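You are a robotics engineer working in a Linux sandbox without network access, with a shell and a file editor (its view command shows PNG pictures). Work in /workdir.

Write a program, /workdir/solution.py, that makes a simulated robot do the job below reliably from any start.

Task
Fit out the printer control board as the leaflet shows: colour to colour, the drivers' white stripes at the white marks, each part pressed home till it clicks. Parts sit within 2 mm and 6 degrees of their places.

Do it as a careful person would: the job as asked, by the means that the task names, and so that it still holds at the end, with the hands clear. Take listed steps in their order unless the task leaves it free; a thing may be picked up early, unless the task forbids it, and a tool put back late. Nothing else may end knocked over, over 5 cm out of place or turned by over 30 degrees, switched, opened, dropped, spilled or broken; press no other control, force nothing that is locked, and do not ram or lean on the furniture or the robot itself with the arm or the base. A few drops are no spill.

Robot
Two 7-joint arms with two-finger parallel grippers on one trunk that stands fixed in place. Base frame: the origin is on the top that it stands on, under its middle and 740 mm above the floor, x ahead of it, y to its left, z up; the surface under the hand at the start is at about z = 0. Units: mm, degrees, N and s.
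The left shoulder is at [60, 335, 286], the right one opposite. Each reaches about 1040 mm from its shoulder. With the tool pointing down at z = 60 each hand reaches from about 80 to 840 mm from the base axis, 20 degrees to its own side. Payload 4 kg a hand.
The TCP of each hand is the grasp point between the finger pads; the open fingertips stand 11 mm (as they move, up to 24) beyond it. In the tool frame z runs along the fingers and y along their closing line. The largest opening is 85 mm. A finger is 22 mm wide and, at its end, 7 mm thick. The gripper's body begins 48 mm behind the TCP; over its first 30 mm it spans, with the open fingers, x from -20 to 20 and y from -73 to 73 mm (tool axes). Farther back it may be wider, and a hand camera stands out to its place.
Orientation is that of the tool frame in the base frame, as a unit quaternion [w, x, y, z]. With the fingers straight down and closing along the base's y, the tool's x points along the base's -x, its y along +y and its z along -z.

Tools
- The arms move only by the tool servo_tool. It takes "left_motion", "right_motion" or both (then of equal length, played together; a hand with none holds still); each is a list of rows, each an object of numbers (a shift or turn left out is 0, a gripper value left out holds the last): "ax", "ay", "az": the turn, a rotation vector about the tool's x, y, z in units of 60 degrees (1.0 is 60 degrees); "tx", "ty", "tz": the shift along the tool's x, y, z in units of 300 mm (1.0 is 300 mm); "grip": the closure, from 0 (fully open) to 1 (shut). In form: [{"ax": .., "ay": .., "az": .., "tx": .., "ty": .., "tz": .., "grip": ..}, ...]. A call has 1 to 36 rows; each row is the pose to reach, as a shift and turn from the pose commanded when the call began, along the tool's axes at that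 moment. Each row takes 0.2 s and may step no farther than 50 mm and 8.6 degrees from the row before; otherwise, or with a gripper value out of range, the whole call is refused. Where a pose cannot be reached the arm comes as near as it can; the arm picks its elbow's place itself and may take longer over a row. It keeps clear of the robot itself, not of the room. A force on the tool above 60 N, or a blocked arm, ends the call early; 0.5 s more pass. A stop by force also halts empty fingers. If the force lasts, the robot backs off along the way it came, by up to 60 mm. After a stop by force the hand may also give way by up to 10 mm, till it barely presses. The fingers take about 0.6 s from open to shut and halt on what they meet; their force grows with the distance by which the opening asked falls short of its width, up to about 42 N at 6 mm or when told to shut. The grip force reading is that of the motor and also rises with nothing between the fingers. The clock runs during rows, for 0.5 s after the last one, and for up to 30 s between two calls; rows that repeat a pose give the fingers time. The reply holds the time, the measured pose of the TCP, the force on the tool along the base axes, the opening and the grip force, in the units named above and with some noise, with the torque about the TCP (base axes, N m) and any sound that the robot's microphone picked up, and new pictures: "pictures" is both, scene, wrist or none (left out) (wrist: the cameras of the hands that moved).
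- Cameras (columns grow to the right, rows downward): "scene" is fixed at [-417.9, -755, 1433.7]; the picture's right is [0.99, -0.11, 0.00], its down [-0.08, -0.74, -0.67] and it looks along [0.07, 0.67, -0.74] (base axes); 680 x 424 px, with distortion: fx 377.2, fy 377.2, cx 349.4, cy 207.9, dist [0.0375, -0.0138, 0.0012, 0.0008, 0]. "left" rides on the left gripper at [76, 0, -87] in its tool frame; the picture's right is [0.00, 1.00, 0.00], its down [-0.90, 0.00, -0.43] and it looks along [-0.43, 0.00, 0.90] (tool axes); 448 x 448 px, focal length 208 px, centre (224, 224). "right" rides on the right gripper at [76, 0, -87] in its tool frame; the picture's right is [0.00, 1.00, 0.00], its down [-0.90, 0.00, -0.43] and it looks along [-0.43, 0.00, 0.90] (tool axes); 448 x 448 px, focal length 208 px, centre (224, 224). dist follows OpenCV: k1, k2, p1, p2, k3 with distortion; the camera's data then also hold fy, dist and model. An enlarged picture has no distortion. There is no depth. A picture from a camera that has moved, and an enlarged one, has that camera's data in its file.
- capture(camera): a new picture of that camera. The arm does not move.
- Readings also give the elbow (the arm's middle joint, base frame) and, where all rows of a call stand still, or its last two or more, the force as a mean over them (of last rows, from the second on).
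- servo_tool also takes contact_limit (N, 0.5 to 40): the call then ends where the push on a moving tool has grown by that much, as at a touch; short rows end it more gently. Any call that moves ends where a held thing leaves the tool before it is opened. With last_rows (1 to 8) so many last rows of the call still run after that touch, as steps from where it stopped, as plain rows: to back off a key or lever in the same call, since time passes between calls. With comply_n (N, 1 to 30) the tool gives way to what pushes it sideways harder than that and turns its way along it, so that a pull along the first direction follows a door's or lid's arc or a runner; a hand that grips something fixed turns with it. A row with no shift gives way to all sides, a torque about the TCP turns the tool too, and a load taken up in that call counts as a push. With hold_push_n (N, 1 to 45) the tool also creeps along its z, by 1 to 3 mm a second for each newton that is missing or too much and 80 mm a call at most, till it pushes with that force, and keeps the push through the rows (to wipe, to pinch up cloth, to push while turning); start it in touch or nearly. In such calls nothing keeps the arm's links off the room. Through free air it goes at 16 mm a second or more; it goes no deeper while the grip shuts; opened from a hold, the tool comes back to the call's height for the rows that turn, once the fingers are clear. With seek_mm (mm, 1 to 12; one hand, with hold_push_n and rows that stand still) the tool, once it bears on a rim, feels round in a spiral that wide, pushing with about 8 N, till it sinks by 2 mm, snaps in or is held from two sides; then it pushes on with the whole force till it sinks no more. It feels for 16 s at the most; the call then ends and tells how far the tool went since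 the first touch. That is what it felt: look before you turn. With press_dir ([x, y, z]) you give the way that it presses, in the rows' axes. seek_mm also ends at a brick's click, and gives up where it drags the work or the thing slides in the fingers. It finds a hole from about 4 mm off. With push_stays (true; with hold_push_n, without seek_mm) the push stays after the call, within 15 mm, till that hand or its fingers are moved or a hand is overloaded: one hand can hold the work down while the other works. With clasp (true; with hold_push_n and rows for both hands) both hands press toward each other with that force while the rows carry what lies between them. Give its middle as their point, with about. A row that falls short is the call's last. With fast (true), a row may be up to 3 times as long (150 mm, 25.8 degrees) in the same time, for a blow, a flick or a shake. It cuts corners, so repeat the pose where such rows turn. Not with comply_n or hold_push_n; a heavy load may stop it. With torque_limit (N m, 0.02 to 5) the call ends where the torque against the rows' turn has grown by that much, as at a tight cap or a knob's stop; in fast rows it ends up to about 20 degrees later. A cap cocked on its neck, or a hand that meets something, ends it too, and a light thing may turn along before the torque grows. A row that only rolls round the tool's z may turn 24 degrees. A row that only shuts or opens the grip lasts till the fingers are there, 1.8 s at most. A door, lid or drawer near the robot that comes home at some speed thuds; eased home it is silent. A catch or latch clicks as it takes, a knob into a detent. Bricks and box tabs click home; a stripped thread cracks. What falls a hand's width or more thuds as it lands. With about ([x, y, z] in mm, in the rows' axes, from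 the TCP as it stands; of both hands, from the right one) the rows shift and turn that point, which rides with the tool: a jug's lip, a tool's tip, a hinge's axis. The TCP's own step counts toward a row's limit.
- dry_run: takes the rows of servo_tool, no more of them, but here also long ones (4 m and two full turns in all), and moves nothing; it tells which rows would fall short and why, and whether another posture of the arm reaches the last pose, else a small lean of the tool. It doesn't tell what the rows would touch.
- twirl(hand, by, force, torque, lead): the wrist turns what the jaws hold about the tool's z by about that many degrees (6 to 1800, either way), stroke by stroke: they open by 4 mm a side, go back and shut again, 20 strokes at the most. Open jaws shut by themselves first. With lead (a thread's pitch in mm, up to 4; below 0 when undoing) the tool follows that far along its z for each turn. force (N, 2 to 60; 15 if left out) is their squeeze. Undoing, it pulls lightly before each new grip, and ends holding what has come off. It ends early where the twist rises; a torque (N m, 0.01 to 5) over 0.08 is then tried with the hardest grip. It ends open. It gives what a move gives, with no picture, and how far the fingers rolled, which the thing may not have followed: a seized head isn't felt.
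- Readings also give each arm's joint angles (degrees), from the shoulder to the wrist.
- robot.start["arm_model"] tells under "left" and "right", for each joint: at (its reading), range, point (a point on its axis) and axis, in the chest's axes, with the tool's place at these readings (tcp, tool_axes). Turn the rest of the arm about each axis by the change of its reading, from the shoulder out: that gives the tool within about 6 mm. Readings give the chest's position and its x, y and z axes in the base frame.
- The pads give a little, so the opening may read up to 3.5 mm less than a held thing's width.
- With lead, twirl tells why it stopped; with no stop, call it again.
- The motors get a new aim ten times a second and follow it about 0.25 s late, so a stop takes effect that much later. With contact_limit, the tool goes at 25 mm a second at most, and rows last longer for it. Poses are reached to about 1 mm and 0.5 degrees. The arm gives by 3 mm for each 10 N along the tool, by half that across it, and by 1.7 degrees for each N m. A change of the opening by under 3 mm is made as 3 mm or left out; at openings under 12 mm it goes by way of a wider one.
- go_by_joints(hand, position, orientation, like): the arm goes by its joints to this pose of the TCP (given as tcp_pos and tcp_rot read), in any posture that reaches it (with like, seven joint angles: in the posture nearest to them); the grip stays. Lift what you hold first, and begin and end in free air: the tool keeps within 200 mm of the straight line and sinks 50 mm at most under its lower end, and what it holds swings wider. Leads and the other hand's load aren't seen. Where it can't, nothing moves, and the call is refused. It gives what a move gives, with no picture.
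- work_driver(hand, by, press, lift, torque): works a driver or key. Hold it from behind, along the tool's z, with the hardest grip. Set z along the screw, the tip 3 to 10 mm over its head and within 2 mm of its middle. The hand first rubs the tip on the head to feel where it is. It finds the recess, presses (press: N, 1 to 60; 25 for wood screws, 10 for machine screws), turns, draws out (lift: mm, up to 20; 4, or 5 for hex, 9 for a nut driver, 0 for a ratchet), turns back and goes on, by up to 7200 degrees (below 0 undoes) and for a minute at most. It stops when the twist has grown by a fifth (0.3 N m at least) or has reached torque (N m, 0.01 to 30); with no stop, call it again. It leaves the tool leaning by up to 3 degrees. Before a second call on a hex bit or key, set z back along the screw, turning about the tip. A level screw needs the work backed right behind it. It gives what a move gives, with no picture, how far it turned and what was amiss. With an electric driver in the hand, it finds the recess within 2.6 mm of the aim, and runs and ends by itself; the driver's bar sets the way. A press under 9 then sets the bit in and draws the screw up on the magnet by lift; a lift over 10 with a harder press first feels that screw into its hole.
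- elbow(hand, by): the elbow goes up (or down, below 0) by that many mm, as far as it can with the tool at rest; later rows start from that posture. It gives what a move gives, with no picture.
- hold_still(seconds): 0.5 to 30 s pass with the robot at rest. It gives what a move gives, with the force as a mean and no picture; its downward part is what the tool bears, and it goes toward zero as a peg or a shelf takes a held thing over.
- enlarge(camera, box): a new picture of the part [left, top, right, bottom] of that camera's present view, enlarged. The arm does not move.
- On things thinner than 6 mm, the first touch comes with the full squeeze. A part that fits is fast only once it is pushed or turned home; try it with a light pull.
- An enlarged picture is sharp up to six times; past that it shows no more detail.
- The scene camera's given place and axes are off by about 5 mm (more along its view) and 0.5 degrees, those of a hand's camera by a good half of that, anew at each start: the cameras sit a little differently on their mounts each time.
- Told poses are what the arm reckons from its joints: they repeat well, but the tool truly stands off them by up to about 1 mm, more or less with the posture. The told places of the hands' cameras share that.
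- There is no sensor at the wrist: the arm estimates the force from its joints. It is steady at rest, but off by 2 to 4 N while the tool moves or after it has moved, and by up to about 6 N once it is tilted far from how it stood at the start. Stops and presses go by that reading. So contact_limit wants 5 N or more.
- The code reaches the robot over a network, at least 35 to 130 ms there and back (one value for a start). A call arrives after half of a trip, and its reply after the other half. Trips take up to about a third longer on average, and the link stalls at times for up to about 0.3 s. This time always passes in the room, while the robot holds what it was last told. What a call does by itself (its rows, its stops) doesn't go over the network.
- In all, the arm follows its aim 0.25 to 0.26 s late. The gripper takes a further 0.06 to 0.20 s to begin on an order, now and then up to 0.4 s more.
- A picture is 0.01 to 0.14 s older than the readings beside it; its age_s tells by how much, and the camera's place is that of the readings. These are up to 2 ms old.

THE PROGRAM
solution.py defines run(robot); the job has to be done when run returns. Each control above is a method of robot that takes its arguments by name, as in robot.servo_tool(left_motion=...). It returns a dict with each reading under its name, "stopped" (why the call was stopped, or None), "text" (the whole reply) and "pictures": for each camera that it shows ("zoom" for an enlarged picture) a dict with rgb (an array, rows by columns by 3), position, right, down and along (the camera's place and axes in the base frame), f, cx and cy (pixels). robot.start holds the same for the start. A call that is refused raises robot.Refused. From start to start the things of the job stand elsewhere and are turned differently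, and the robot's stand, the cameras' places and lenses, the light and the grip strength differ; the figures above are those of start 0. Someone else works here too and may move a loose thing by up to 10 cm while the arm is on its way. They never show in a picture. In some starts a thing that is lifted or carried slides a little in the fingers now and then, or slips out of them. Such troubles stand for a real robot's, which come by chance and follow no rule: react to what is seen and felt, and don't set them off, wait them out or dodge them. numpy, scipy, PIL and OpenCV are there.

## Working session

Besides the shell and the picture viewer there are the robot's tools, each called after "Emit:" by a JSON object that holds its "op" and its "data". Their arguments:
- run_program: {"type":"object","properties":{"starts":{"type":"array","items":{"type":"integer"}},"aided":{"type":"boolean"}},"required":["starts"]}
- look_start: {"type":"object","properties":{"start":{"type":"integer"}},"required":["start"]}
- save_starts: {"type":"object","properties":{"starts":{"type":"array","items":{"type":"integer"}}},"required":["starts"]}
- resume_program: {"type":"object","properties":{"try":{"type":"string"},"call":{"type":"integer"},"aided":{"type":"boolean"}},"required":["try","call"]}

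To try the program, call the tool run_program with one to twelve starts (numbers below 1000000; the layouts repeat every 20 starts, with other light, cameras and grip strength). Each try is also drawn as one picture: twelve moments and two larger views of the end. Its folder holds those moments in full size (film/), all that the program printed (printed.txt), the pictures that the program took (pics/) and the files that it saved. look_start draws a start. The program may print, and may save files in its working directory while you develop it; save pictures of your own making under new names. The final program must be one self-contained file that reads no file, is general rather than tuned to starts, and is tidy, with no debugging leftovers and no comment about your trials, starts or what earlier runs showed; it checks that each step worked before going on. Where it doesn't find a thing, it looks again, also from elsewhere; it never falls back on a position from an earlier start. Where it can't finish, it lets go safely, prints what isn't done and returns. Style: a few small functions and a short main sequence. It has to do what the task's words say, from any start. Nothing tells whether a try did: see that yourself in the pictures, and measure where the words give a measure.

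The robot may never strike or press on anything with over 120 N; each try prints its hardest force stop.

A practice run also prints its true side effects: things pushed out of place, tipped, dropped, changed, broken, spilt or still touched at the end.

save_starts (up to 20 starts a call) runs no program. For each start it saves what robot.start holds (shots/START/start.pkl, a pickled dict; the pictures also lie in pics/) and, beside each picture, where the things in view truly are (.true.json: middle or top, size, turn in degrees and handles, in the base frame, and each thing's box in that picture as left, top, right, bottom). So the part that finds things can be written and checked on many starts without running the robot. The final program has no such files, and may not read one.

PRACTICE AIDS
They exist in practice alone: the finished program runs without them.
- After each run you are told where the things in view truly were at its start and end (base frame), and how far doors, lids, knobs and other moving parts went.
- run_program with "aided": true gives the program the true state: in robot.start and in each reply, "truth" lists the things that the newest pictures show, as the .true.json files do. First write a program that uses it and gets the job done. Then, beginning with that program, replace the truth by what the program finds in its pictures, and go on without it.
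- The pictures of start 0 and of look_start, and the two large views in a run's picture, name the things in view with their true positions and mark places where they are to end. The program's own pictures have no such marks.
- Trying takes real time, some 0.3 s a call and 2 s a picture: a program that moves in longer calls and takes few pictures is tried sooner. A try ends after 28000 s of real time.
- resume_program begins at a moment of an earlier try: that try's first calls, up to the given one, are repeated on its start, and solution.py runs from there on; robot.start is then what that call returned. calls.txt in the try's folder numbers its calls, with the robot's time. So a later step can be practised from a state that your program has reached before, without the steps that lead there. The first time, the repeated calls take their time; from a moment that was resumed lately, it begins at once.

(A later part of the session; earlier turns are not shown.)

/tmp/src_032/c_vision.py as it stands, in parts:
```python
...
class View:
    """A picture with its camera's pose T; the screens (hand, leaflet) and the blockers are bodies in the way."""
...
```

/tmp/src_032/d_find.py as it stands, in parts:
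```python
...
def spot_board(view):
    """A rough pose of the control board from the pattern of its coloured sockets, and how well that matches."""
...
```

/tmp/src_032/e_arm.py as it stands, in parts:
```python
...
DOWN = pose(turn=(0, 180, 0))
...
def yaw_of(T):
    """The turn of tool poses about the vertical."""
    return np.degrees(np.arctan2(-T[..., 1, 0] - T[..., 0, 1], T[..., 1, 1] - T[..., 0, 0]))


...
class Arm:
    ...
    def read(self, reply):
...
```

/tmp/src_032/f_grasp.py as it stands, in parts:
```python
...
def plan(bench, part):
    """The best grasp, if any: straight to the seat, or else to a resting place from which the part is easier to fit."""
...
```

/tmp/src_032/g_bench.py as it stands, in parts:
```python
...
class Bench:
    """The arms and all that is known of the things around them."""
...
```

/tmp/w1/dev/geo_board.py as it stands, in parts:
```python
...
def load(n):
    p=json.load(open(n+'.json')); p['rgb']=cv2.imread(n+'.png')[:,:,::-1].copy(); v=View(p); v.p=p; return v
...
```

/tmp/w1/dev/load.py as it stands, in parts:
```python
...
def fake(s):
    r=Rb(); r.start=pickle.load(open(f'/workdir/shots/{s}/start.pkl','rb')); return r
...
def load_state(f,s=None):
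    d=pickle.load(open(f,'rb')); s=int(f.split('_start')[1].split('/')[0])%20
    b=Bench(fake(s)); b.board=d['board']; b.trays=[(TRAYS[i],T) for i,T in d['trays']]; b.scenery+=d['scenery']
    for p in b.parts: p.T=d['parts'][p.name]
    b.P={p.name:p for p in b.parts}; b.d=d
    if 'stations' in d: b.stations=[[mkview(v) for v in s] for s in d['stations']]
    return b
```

View /workdir/dev/m.png

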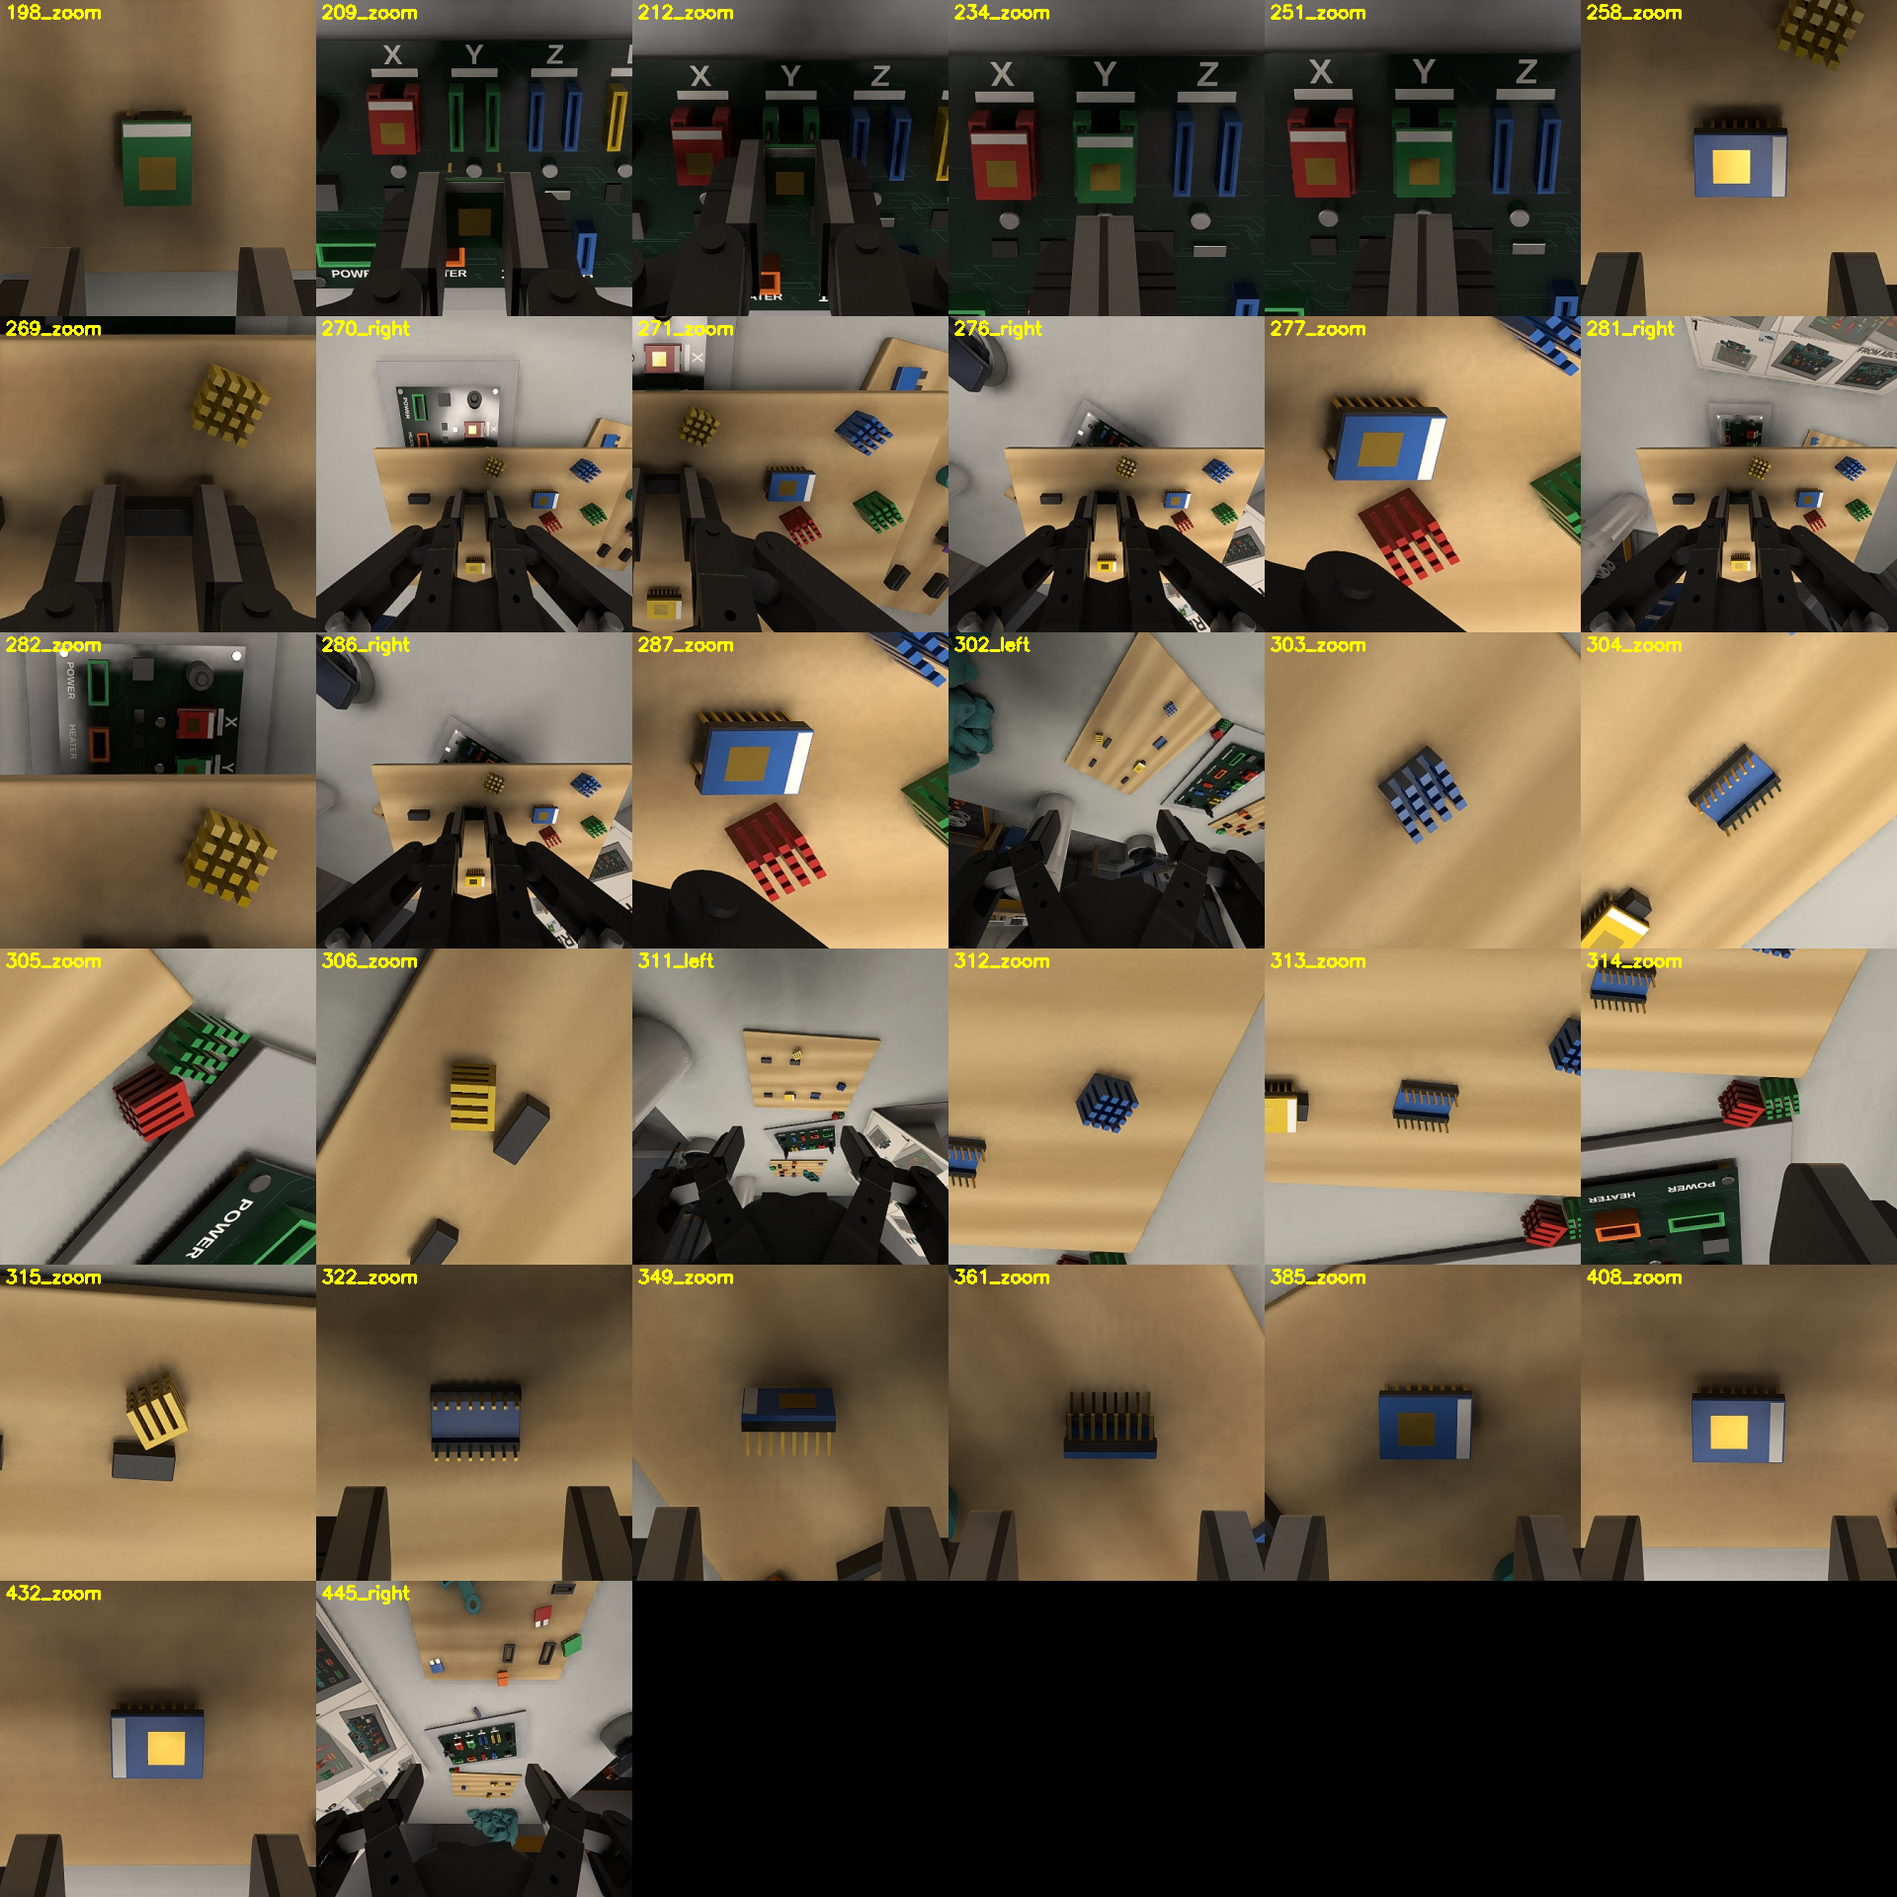

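View /workdir/dev/m2.png

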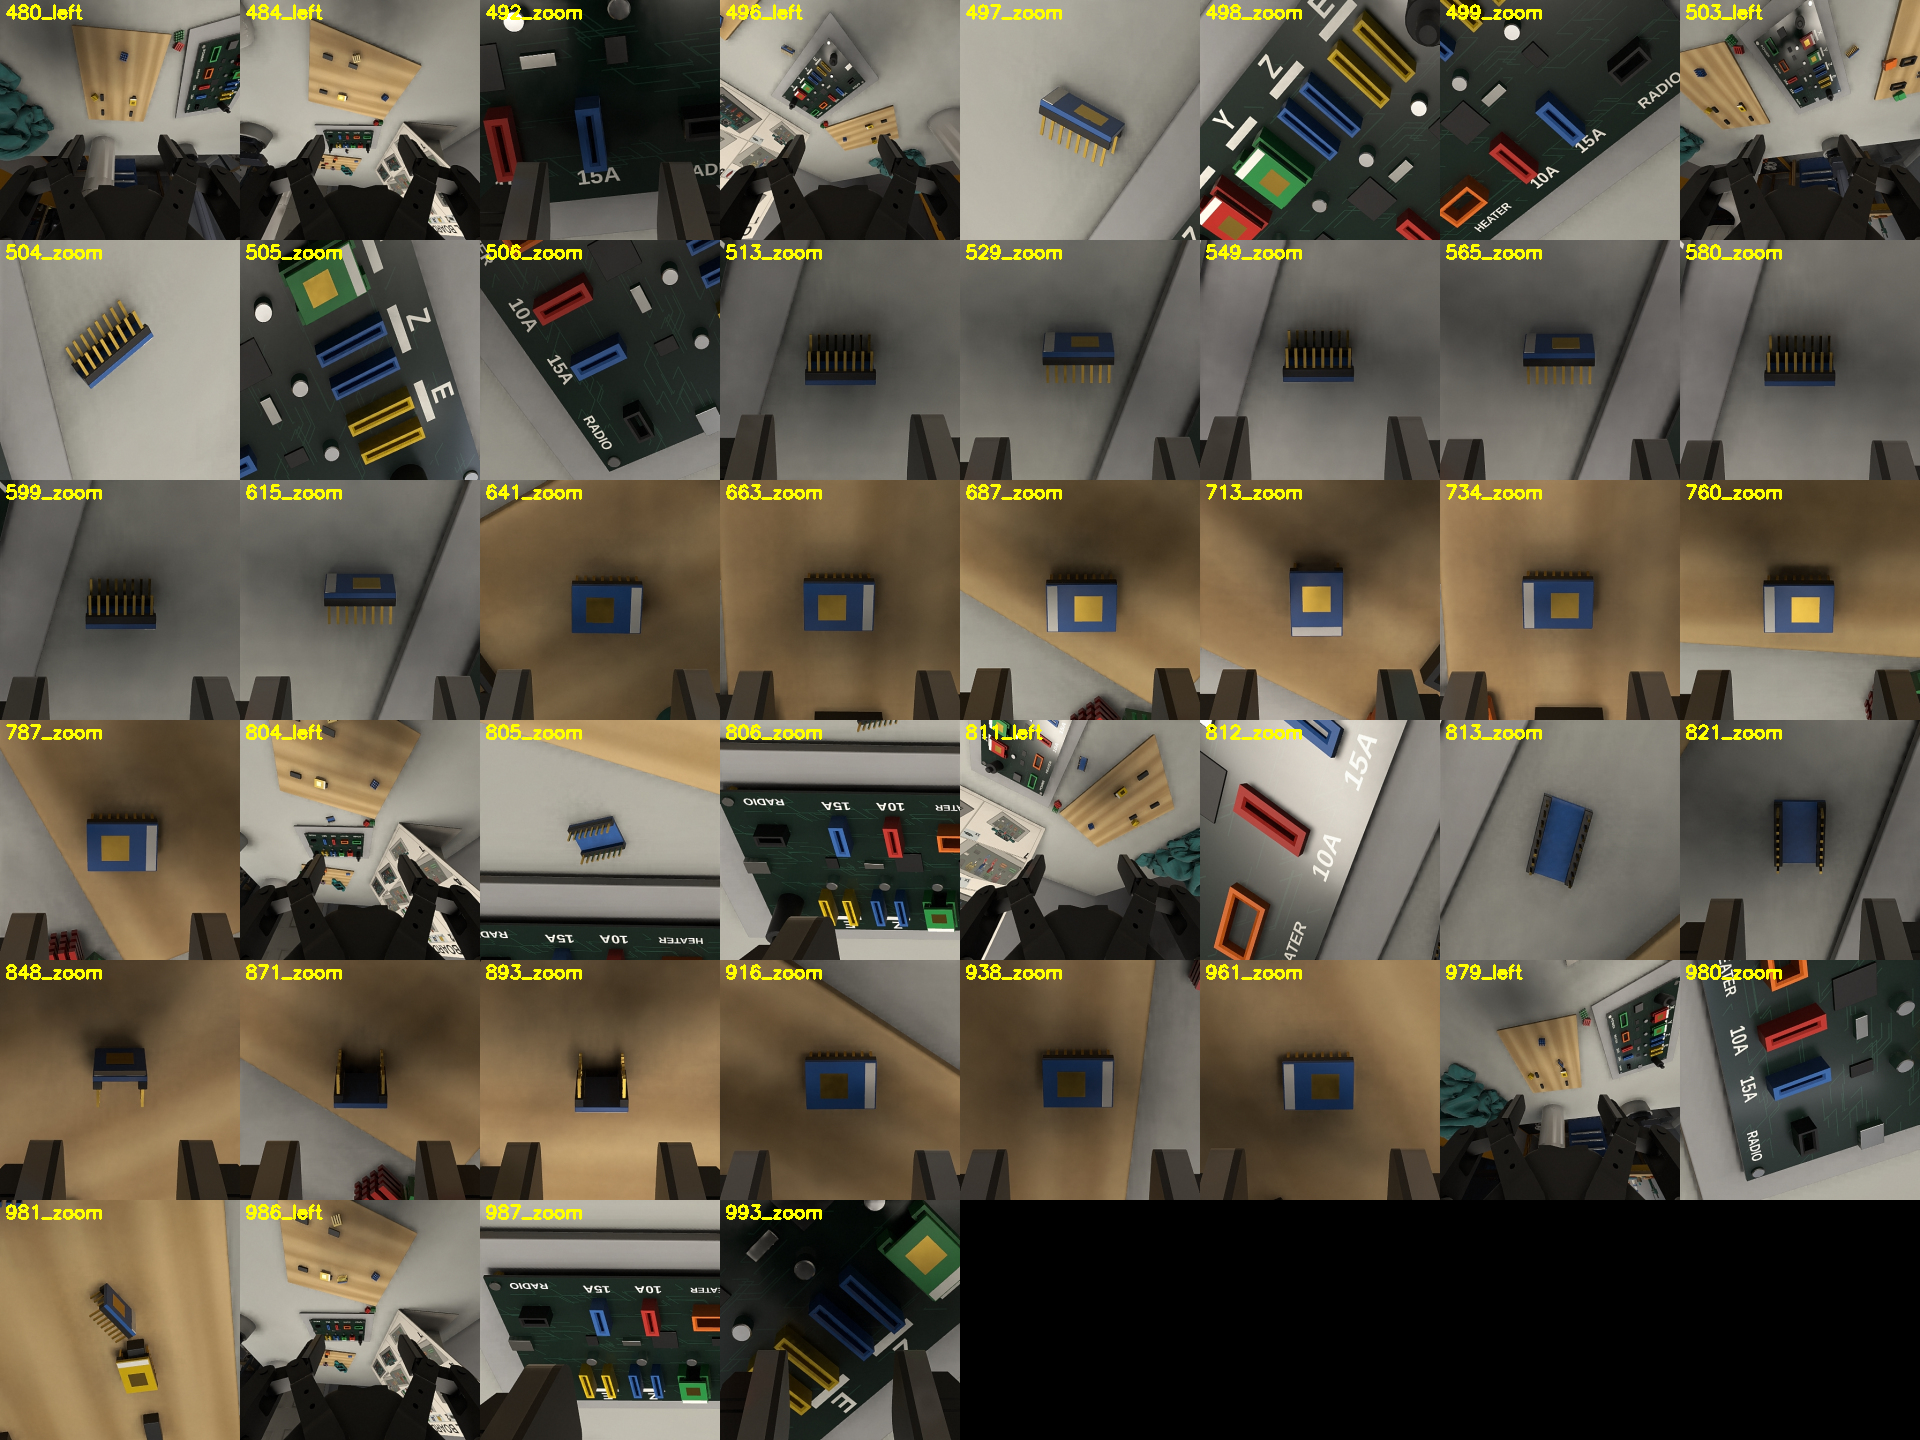

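```bash
cd /workdir; stat -c '%y' /tmp/src_032; grep -h "picked w" runs/02[3-8]_start*/log.txt runs/03[01]_start*/log.txt | awk '{printf "%s %.1f\n",$5,$3-$5}' | sort -k1,1n -k2,2n | uniq -c | awk '{a[$2]=a[$2]" "$3"x"$1} END{for(k in a) print k":"a[k]}'; cat > /tmp/t.py <<'EOF'
exec(open('/workdir/dev/load.py').read())
cv2.setNumThreads(1)
def raw(name,white):
    p=json.load(open(name+'.json')); p['rgb']=cv2.imread(name+'.png')[:,:,::-1]
    T=np.eye(4); T[:3,:3]=np.array([p[k] for k in('right','down','along')]).T; T[:3,3]=p['position']
    return View(p,T,white,[])
b=load_state('runs/031_start89/state_02.pkl')
w=Bench(fake(1009)).arms[1].white
for n in (270,276,281,286):
    s,B=spot_board(raw(f'runs/032_start1009/pics/{n}_right',w)); print(n,'%.2f'%s,B[:3,3],yaw_of(B@DOWN))
b.board=B; t=time.process_time(); g=plan(b,b.parts[2]); print(g and (g.final,g.cost),time.process_time()-t)
EOF
timeout 500 python3 /tmp/t.py
```

```text
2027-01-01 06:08:04.364188229 +0000
44.0: -44.0x1 -29.7x1 -23.9x1 -11.9x1 -0.1x18 0.0x19 0.1x14 0.2x1
18.0: -0.1x1 0.0x18 0.2x1 0.3x1
15.2: -0.2x1 -0.1x44 0.0x65 0.1x13 0.2x1
13.0: -13.0x2 -0.3x55 -0.2x80 -0.1x71 0.0x11 0.2x8 0.3x3
20.3: 0.0x79 0.1x125 0.2x77
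19.0: -0.4x6 -0.3x35 -0.2x36 -0.1x47 0.0x1 0.1x4 0.2x15 0.3x1 0.4x1
5.0: -5.0x1 -0.3x1 -0.2x3 -0.1x1 0.0x1 0.1x1 0.2x1
24.0: -24.0x1 -0.4x1 -0.1x14 0.0x23 0.1x23 0.2x3 0.4x1 0.5x1Traceback (most recent call last):
  File "/tmp/t.py", line 7, in <module>
    b=load_state('runs/031_start89/state_02.pkl')
  File "<string>", line 23, in load_state
FileNotFoundError: [Errno 2] No such file or directory: 'runs/031_start89/state_02.pkl'
```

Emit:
{"op": "save_starts", "data": {"starts": [2000,2001,2002,2003,2004,2005,2006,2007,2008,2009,2010,2011,2012,2013,2014,2015,2016,2017,2018,2019]}}

```text
shots/2000: start.pkl, pics/000_scene.true.json, pics/000_right.true.json, pics/000_left.true.json
shots/2001: start.pkl, pics/000_scene.true.json, pics/000_right.true.json, pics/000_left.true.json
shots/2002: start.pkl, pics/000_scene.true.json, pics/000_right.true.json, pics/000_left.true.json
shots/2003: start.pkl, pics/000_scene.true.json, pics/000_right.true.json, pics/000_left.true.json
shots/2004: start.pkl, pics/000_scene.true.json, pics/000_right.true.json, pics/000_left.true.json
shots/2005: start.pkl, pics/000_scene.true.json, pics/000_right.true.json, pics/000_left.true.json
shots/2006: start.pkl, pics/000_scene.true.json, pics/000_right.true.json, pics/000_left.true.json
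shots/2007: start.pkl, pics/000_scene.true.json, pics/000_right.true.json, pics/000_left.true.json
shots/2008: start.pkl, pics/000_scene.true.json, pics/000_right.true.json, pics/000_left.true.json
shots/2009: start.pkl, pics/000_scene.true.json, pics/000_right.true.json, pics/000_left.true.json
shots/2010: start.pkl, pics/000_scene.true.json, pics/000_right.true.json, pics/000_left.true.json
shots/2011: start.pkl, pics/000_scene.true.json, pics/000_right.true.json, pics/000_left.true.json
shots/2012: start.pkl, pics/000_scene.true.json, pics/000_right.true.json, pics/000_left.true.json
shots/2013: start.pkl, pics/000_scene.true.json, pics/000_right.true.json, pics/000_left.true.json
shots/2014: start.pkl, pics/000_scene.true.json, pics/000_right.true.json, pics/000_left.true.json
shots/2015: start.pkl, pics/000_scene.true.json, pics/000_right.true.json, pics/000_left.true.json
shots/2016: start.pkl, pics/000_scene.true.json, pics/000_right.true.json, pics/000_left.true.json
shots/2017: start.pkl, pics/000_scene.true.json, pics/000_right.true.json, pics/000_left.true.json
shots/2018: start.pkl, pics/000_scene.true.json, pics/000_right.true.json, pics/000_left.true.json
shots/2019: start.pkl, pics/000_scene.true.json, pics/000_right.true.json, pics/000_left.true.json
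```

```bash
cd /workdir; md5sum solution.py; cat src/g_bench.py
```

```text
5c32c81d990430c8a2bb4945f736b8de  solution.py


# ---------------------------------------------------------------- what stands on the bench

TABLE = (np.array([[(-1500, -1500, -400), (1500, 1500, 0.0)]]), np.eye(4))
SURROUNDS = 190  # how far round a place one look searches


class Bench:
    """The arms and all that is known of the things around them."""

    def __init__(self, robot):
        self.robot = robot
        self.board, self.trays, self.scenery = None, [], []
        self.looked, self.barred = [], []  # tool poses of past looks; bodies where nothing could be laid down
        self.arms = [Arm(robot, side, self.scenery) for side in ("left", "right")]
        self.parts = leaflet_parts()
        self.chance = np.random.default_rng(0)

    def part_pose(self, part):
        for arm in self.arms:
            if arm.grasp and arm.grasp.part is part:
                return arm.tool @ arm.held
        return shifted(self.board @ part.seat, part.proud * UP) if part.inserted else part.T

    def missing(self):
        return [part for part in self.parts if self.part_pose(part) is None]

    def clicked(self):
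        """Is one part more fast on the board than the finished ones?"""
        return sum(arm.clicks for arm in self.arms) > sum(part.done for part in self.parts)

    def seats(self, part):
        return [self.board @ part.seat @ turn for turn in part.turns]

    def holders(self, part):
        """The poses of a fuse in the holders of its tray."""
        return [T @ pose((x, y, HOLDER - part.travel)) @ turn for shape, T in self.trays for x, y in FUSE_HOLDERS for turn in part.turns
                if shape is TRAYS[1] and part.kind == "fuse"]

    def bodies(self, without=None):
        things = [(part.shape.boxes, self.part_pose(part)) for part in self.parts if part is not without]
        things += [(BOARD.boxes, self.board)] + [(shape.boxes, T) for shape, T in self.trays]
        return [TABLE] + self.scenery + [(boxes, T) for boxes, T in things if T is not None]

    def make_room(self, arm):
        self.arms[arm is self.arms[0]].park(self.bodies())

    def go(self, arm, T, opening=None):
        self.make_room(arm)
        arm.travel(T, self.bodies(arm.grasp and arm.grasp.part), None if arm.grasp else opening)

    def go_look(self, arm, target, distance, leans, unlike=(), above=10, along=(0, 0, 0)):
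        """Take the camera to look at a target, from a side unlike that of the given tool poses, or along a given axis."""
        def merit(T):
            side = min([gap(T, other)[1] for other in unlike] + [110]) / 25 + 8 * abs(unit(apply(T, arm.mount[:3, 3]) - target) @ along)
            return side - arm.awkwardness(T) - gap(T, arm.tool)[1] / 300

        self.make_room(arm)
        poses = [arm.viewpoint(target, distance, yaw, lean, above) for yaw in range(0, 360, 15) for lean in leans]
        poses = (T for T in sorted(poses, key=merit, reverse=True)
                 if merit(T) > -np.inf and clearance(hand_boxes(85), T, self.bodies())[0] > 9)
        for T in itertools.islice(poses, 12):
            if arm.reaches(T):
                return self.go(arm, T, 85)
        raise Setback(f"the {arm.side} arm finds no place to look from")

    def nearer_arm(self, point):
        return min(self.arms, key=lambda arm: abs(np.linalg.norm((point - arm.shoulder)[:2]) - 380))

    def blocked(self, view, without=None):
        """The view, knowing what stands in the way of a part (or, with none, of the board)."""
        skipped = [TABLE[0]] + [BOARD.boxes] * (without is None)
        view.blockers = [body for body in self.bodies(without) if not any(body[0] is boxes for boxes in skipped)]
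        return view

    def mask(self, view, part):
        """Two layers: the part's colour, and the pixels that count since no other known thing explains them."""
        known = view.paint(BOARD, self.board, colour=part.colour)
        for other in self.parts:
            T = self.part_pose(other)
            if other is not part and T is not None and view.pixel_size(T[:3, 3]) * view.f > other.radius:
                known |= view.paint(other.shape, T, colour="any")
        counts = view.clear * (1 - cv2.dilate(known, np.ones((5, 5))))
        return np.dstack([view.mask(part.colour) * counts, counts]).astype(np.float32)

    def likeness(self, part, T, view):
        return likeness(part, T, [view], [self.mask(view, part)])


def level(T, z=0):
    """The pose set upright at the height z."""
    return pose((*T[:2, 3], z), (0, 0, yaw_of(T @ DOWN)))


def look_for_board(bench, arm, places, rough=False):
    """Find the board afresh: from where the hand is, else from high over these places."""
    for place in [None] + places:
        if place is not None:
            bench.go_look(arm, place, 400, (0, -15), [arm.tool])
        score, B = spot_board(arm.wide())
        if score > 0.25:
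            bench.board = B
            if rough or sight_board(bench, arm, 20, np.arange(-6, 6.1, 1.5), (0,))[1] > 0.45:
                return
    raise Setback("the control board is not to be seen")


def sight_board(bench, arm, span, turns, depths):
    """Measure the whole board in one picture; gives its pose in the camera's frame and how well it matched."""
    view = bench.blocked(arm.zoom(apply(bench.board, (0, 0, PCB)), 100))
    B = search(BOARD, bench.board, view, span, turns, depths=depths)
    B = fit(BOARD, B, [view], (5, 5, 5, 2, 2, 2), reaches=(4, 3, 2, 2, 2))
    match = edge_match(BOARD, B, [view])
    if match > 0.45:
        bench.board = level(B)
    return inv(view.T) @ B, match


def track_board(bench, view, span):
    """Correct the board's pose by what this view shows of it; True if it matches."""
    B = fit(BOARD, search(BOARD, bench.board, bench.blocked(view), span), [view], (2, 2, 0.7, 0.05, 0.05, 0.5), level(bench.board))
    found = edge_match(BOARD, B, [view]) > 0.3
    if found:
        bench.board = B
    return found


def track_trays(bench, view):
    """Correct the trays' poses by what this view shows of them."""
    for i, (shape, T) in enumerate(bench.trays):
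        view.blockers = [body for body in bench.blocked(view).blockers if body[0] is not shape.boxes]
        if len(view.outline(shape, T)[0]) < 30:
            continue
        near, far = (fit(shape, start, [view], (spread, spread, 0.05, 0.02, 0.02, 0.4), T, reaches=(7, 5, 3, 2))
                     for start, spread in ((T, 1.5), (search(shape, T, view, 7), 5)))
        found = far if edge_match(shape, far, [view]) > edge_match(shape, near, [view]) + 0.1 else near
        if edge_match(shape, found, [view]) > 0.3:
            bench.trays[i] = shape, found


def stands_at(bench, shape, T, view):
    """Does the view show this tray or board flat on the table, about at T?"""
    view.blockers = [body for body in bench.bodies() if body[0] is not shape.boxes and body is not TABLE]
    return edge_match(shape, fit(shape, search(shape, T, view, 10), [view], (3, 3, 0.5, 0.3, 0.3, 2)), [view]) > 0.4


def hand_eye(sightings, board):
    """The camera's mount and the board's pose that agree best with the board as seen from several tool poses."""
    marks = np.array([(x, y, 20) for x in (-50, 50) for y in (-50, 50)])

    def solution(x):
        return MOUNT @ pose(x[:3], x[3:6]), board @ pose(x[6:9], x[9:])

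    def misses(x):
        mount, B = solution(x)
        seen = [apply(tool @ mount @ T, marks) - apply(B, marks) for tool, T in sightings]
        return np.r_[np.ravel(seen) / 0.5, x[:3] / [3, 3, 8], x[3:6] / 0.4, x[8] / 0.1, x[9:11] / 0.1]

    mount, board = solution(least_squares(misses, np.zeros(12), loss="soft_l1").x)
    return mount, level(board)


def calibrate(bench, arm):
    """Find how the camera sits on the hand; gives wide views taken on the way."""
    sightings, views, misses = [], [], 0
    while len(sightings) < 5:
        centre, distance = apply(bench.board, (0, 0, PCB)), (320, 320, 210, 210, 170)[len(sightings)]
        bench.go_look(arm, centre, distance, (-15, 0, 15), bench.looked[-3:])
        bench.looked.append(arm.tool)
        span, turns = (8, (0,)) if sightings else (20, np.arange(-6, 6.1, 1.5))
        seen, match = sight_board(bench, arm, span, turns, np.arange(-18, 19, 4.5))
        if match > 0.45:
            sightings.append((arm.tool, seen))
            views += [(arm.tool, arm.wide())] if distance > 200 else []
        elif misses < 6:
            look_for_board(bench, arm, [centre], rough=True)
            sightings, misses = [], misses + 1
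        else:
            raise Setback("the control board cannot be measured")
    arm.mount, bench.board = hand_eye(sightings, bench.board)
    for tool, view in views:
        view.T = tool @ arm.mount
    return [view for _, view in views]


def survey(bench):
    """Find the board, calibrate both hands on it, and find the leaflet and the trays."""
    first = [arm.view(arm.lens) for arm in bench.arms]
    score, bench.board = max((spot_board(view) for view in first), key=lambda found: found[0])
    if score < 0.3:
        between_hands = sum(arm.home[:3, 3] for arm in bench.arms) * [0.4, 0.4, 0]
        bench.board = None
        look_for_board(bench, bench.nearer_arm(between_hands), [between_hands + (0, y, 0) for y in (0, 0, 150, -150)], rough=True)
    views = [view for arm in bench.arms for view in persist(bench, 4, calibrate, arm)]
    for arm, view in zip(bench.arms, first):
        view.T = view.T @ inv(MOUNT) @ arm.mount
    for _ in range(4):
        leaflet = spot_leaflet(first + views, bench.board[:3, 3])
        bench.trays = tell_trays(*spot_trays(first + views, bench.board[:3, 3]))
        if leaflet and len(bench.trays) == 2:
            break
        arm = bench.nearer_arm(bench.board[:3, 3])
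        bench.go_look(arm, bench.board[:3, 3], 450, (-15, 0, 15), [arm.tool])
        views.append(arm.wide())
    bench.scenery += [leaflet] if leaflet else []
    for _ in range(2):
        if bench.missing():
            identify(bench, [persist(bench, 3, look_around, apply(T, (0, 0, 12))) for _, T in bench.trays])


def look_around(bench, centre):
    """Look at a place from two sides, and closely at all unexplained colour; gives the place and the views by side."""
    arm, stations = bench.nearer_arm(centre), []
    for _ in range(2):
        bench.go_look(arm, centre, 270, (-20,), bench.looked[-2:], above=16)
        bench.looked.append(arm.tool)
        wide = arm.wide()
        forget_moved(bench, wide, centre)
        wide.blockers = []
        stations.append([wide] + close_ups(bench, arm, wide, centre))
    renew_trays(bench, [views[0] for views in stations], centre)
    return centre, stations


def renew_trays(bench, views, centre):
    """Take a tray to have moved where these views show it clearly better at another place near by."""
    for found, (i, (shape, old)) in itertools.product(spot_trays(views, centre)[0], enumerate(bench.trays)):
        T = min((found, found @ pose(turn=(0, 0, 180))), key=lambda T: gap(T, old)[1])
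        if gap(T, old)[0] < 150 and edge_match(shape, T, views) > max(0.4, edge_match(shape, old, views) + 0.2):
            bench.trays[i] = shape, T


def forget_moved(bench, view, centre):
    for part in bench.parts:
        if part.T is not None and np.linalg.norm(part.centre() - centre) < SURROUNDS and bench.blocked(view, part).shows(
                apply(part.T, part.body)).all():
            cover = Glimpse(view, bench.mask(view, part), part.centre(), part.radius).overlap(part.shape, part.T)[8:13, 8:13].max()
            if cover < 0.2 and edge_match(part.shape, search(part.shape, part.T, view, 4), [view]) < 0.45:
                part.lose(part.centre())


def close_ups(bench, arm, wide, centre):
    zooms = []
    for part in {part.colour: part for part in bench.missing()}.values():
        radius = max(24, 1.3 * part.radius)
        blurred = cv2.GaussianBlur(bench.mask(wide, part)[..., 0], (0, 0), radius / 6 / wide.pixel_size(centre))
        points = wide.on_plane(cv2.connectedComponentsWithStats((blurred > 0.13).astype(np.uint8))[3][1:], 14)
        seat = apply(bench.board @ part.seat, part.middle)
        points = np.vstack([seat, points]) if np.linalg.norm(seat - centre) < 90 else points
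        for point in points[wide.shows(points) & (np.linalg.norm(points - centre, axis=1) < SURROUNDS)][:8]:
            if not any(frames(zoom, point, radius) and zoom.pixel_size(point) < radius / 70 for zoom in zooms):
                zooms.append(arm.zoom(point, radius))
    return zooms


def frames(view, point, radius):
    return view.inside(view.project(point), radius / view.pixel_size(point))


def sightings_of(bench, part, turns, centre, stations):
    """(score, pose, part, views) for each spot of the part's colour that one look shows."""
    masks = {view: bench.mask(view, part) for views in stations for view in views}
    floors = [TABLE, (BOARD.boxes[:2], bench.board)] + [(shape.boxes[:1], T) for shape, T in bench.trays]
    for spot in colour_spots([[(v, masks[v][..., 0].copy()) for v in views] for views in stations], centre, SURROUNDS, part.radius):
        views = [min((v for v in views if frames(v, spot, part.radius)), key=lambda v: v.pixel_size(spot), default=views[0])
                 for views in stations]
        yield *recognise(part, spot, views, [masks[view] for view in views], turns, floors), part, views


def identify(bench, looks):
    """Try each missing part at each spot of its colour, first as it would rest, then at any turn; the best matches win."""
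    for turns, enough in ((resting_turns, 0.6), (any_turns, 0.54)):
        found = [seen for part in bench.missing() for look in looks for seen in sightings_of(bench, part, turns(part), *look)]
        for score, T, part, views in sorted(found, key=lambda seen: -seen[0]):
            if score > enough and part.T is None and all(
                    np.linalg.norm(apply(T, part.middle) - other.centre()) > 9 for other in bench.parts if other.T is not None):
                part.T = laid_down(bench, part, T, views)


def laid_down(bench, part, T, views):
    """The pose set square on its face and on the level that carries it, where it is near to that."""
    centre, face = apply(T, part.middle), np.round(T[2, :3])
    if np.abs(face).sum() != 1 or face @ T[2, :3] < np.cos(np.radians(6)):
        return T
    T = nudged(T, np.r_[0, 0, 0, np.degrees(np.cross(T[:3, :3] @ face, UP))], centre)
    holders = [apply(B, box.mean(0)) for shape, B in bench.trays if shape is TRAYS[1] for box in shape.boxes[1:]]
    in_holder = any(np.linalg.norm((holder - centre)[:2]) < 3 for holder in holders)
    drop = np.array([HOLDER - part.travel] if in_holder else [0, 8, PCB]) - apply(T, corners(part.shape.boxes))[:, 2].min()
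    if np.abs(drop).min() > 2.5:
        return T
    return fit(part.shape, shifted(T, min(drop, key=abs) * UP), views, (2, 2, 0.02, 0.02, 0.02, 3))


def find_part(bench, part):
    """Look where the part was last, then at the trays and the board, then round about."""
    places = [] if part.last_seen is None else [part.last_seen]
    places += [apply(T, (0, 0, 12)) for T in [T for _, T in bench.trays] + [bench.board]]
    around = [places[0] + (x, y, 0) for x, y in ((0, 200), (0, -200), (-100, 0))]
    for place in places[:1] + places + around:
        try:
            identify(bench, [look_around(bench, place)])
        except Setback:
            continue
        if part.T is not None:
            return
    part.vain_searches += 1
    raise Setback(f"the {part.name} is not to be seen")
```

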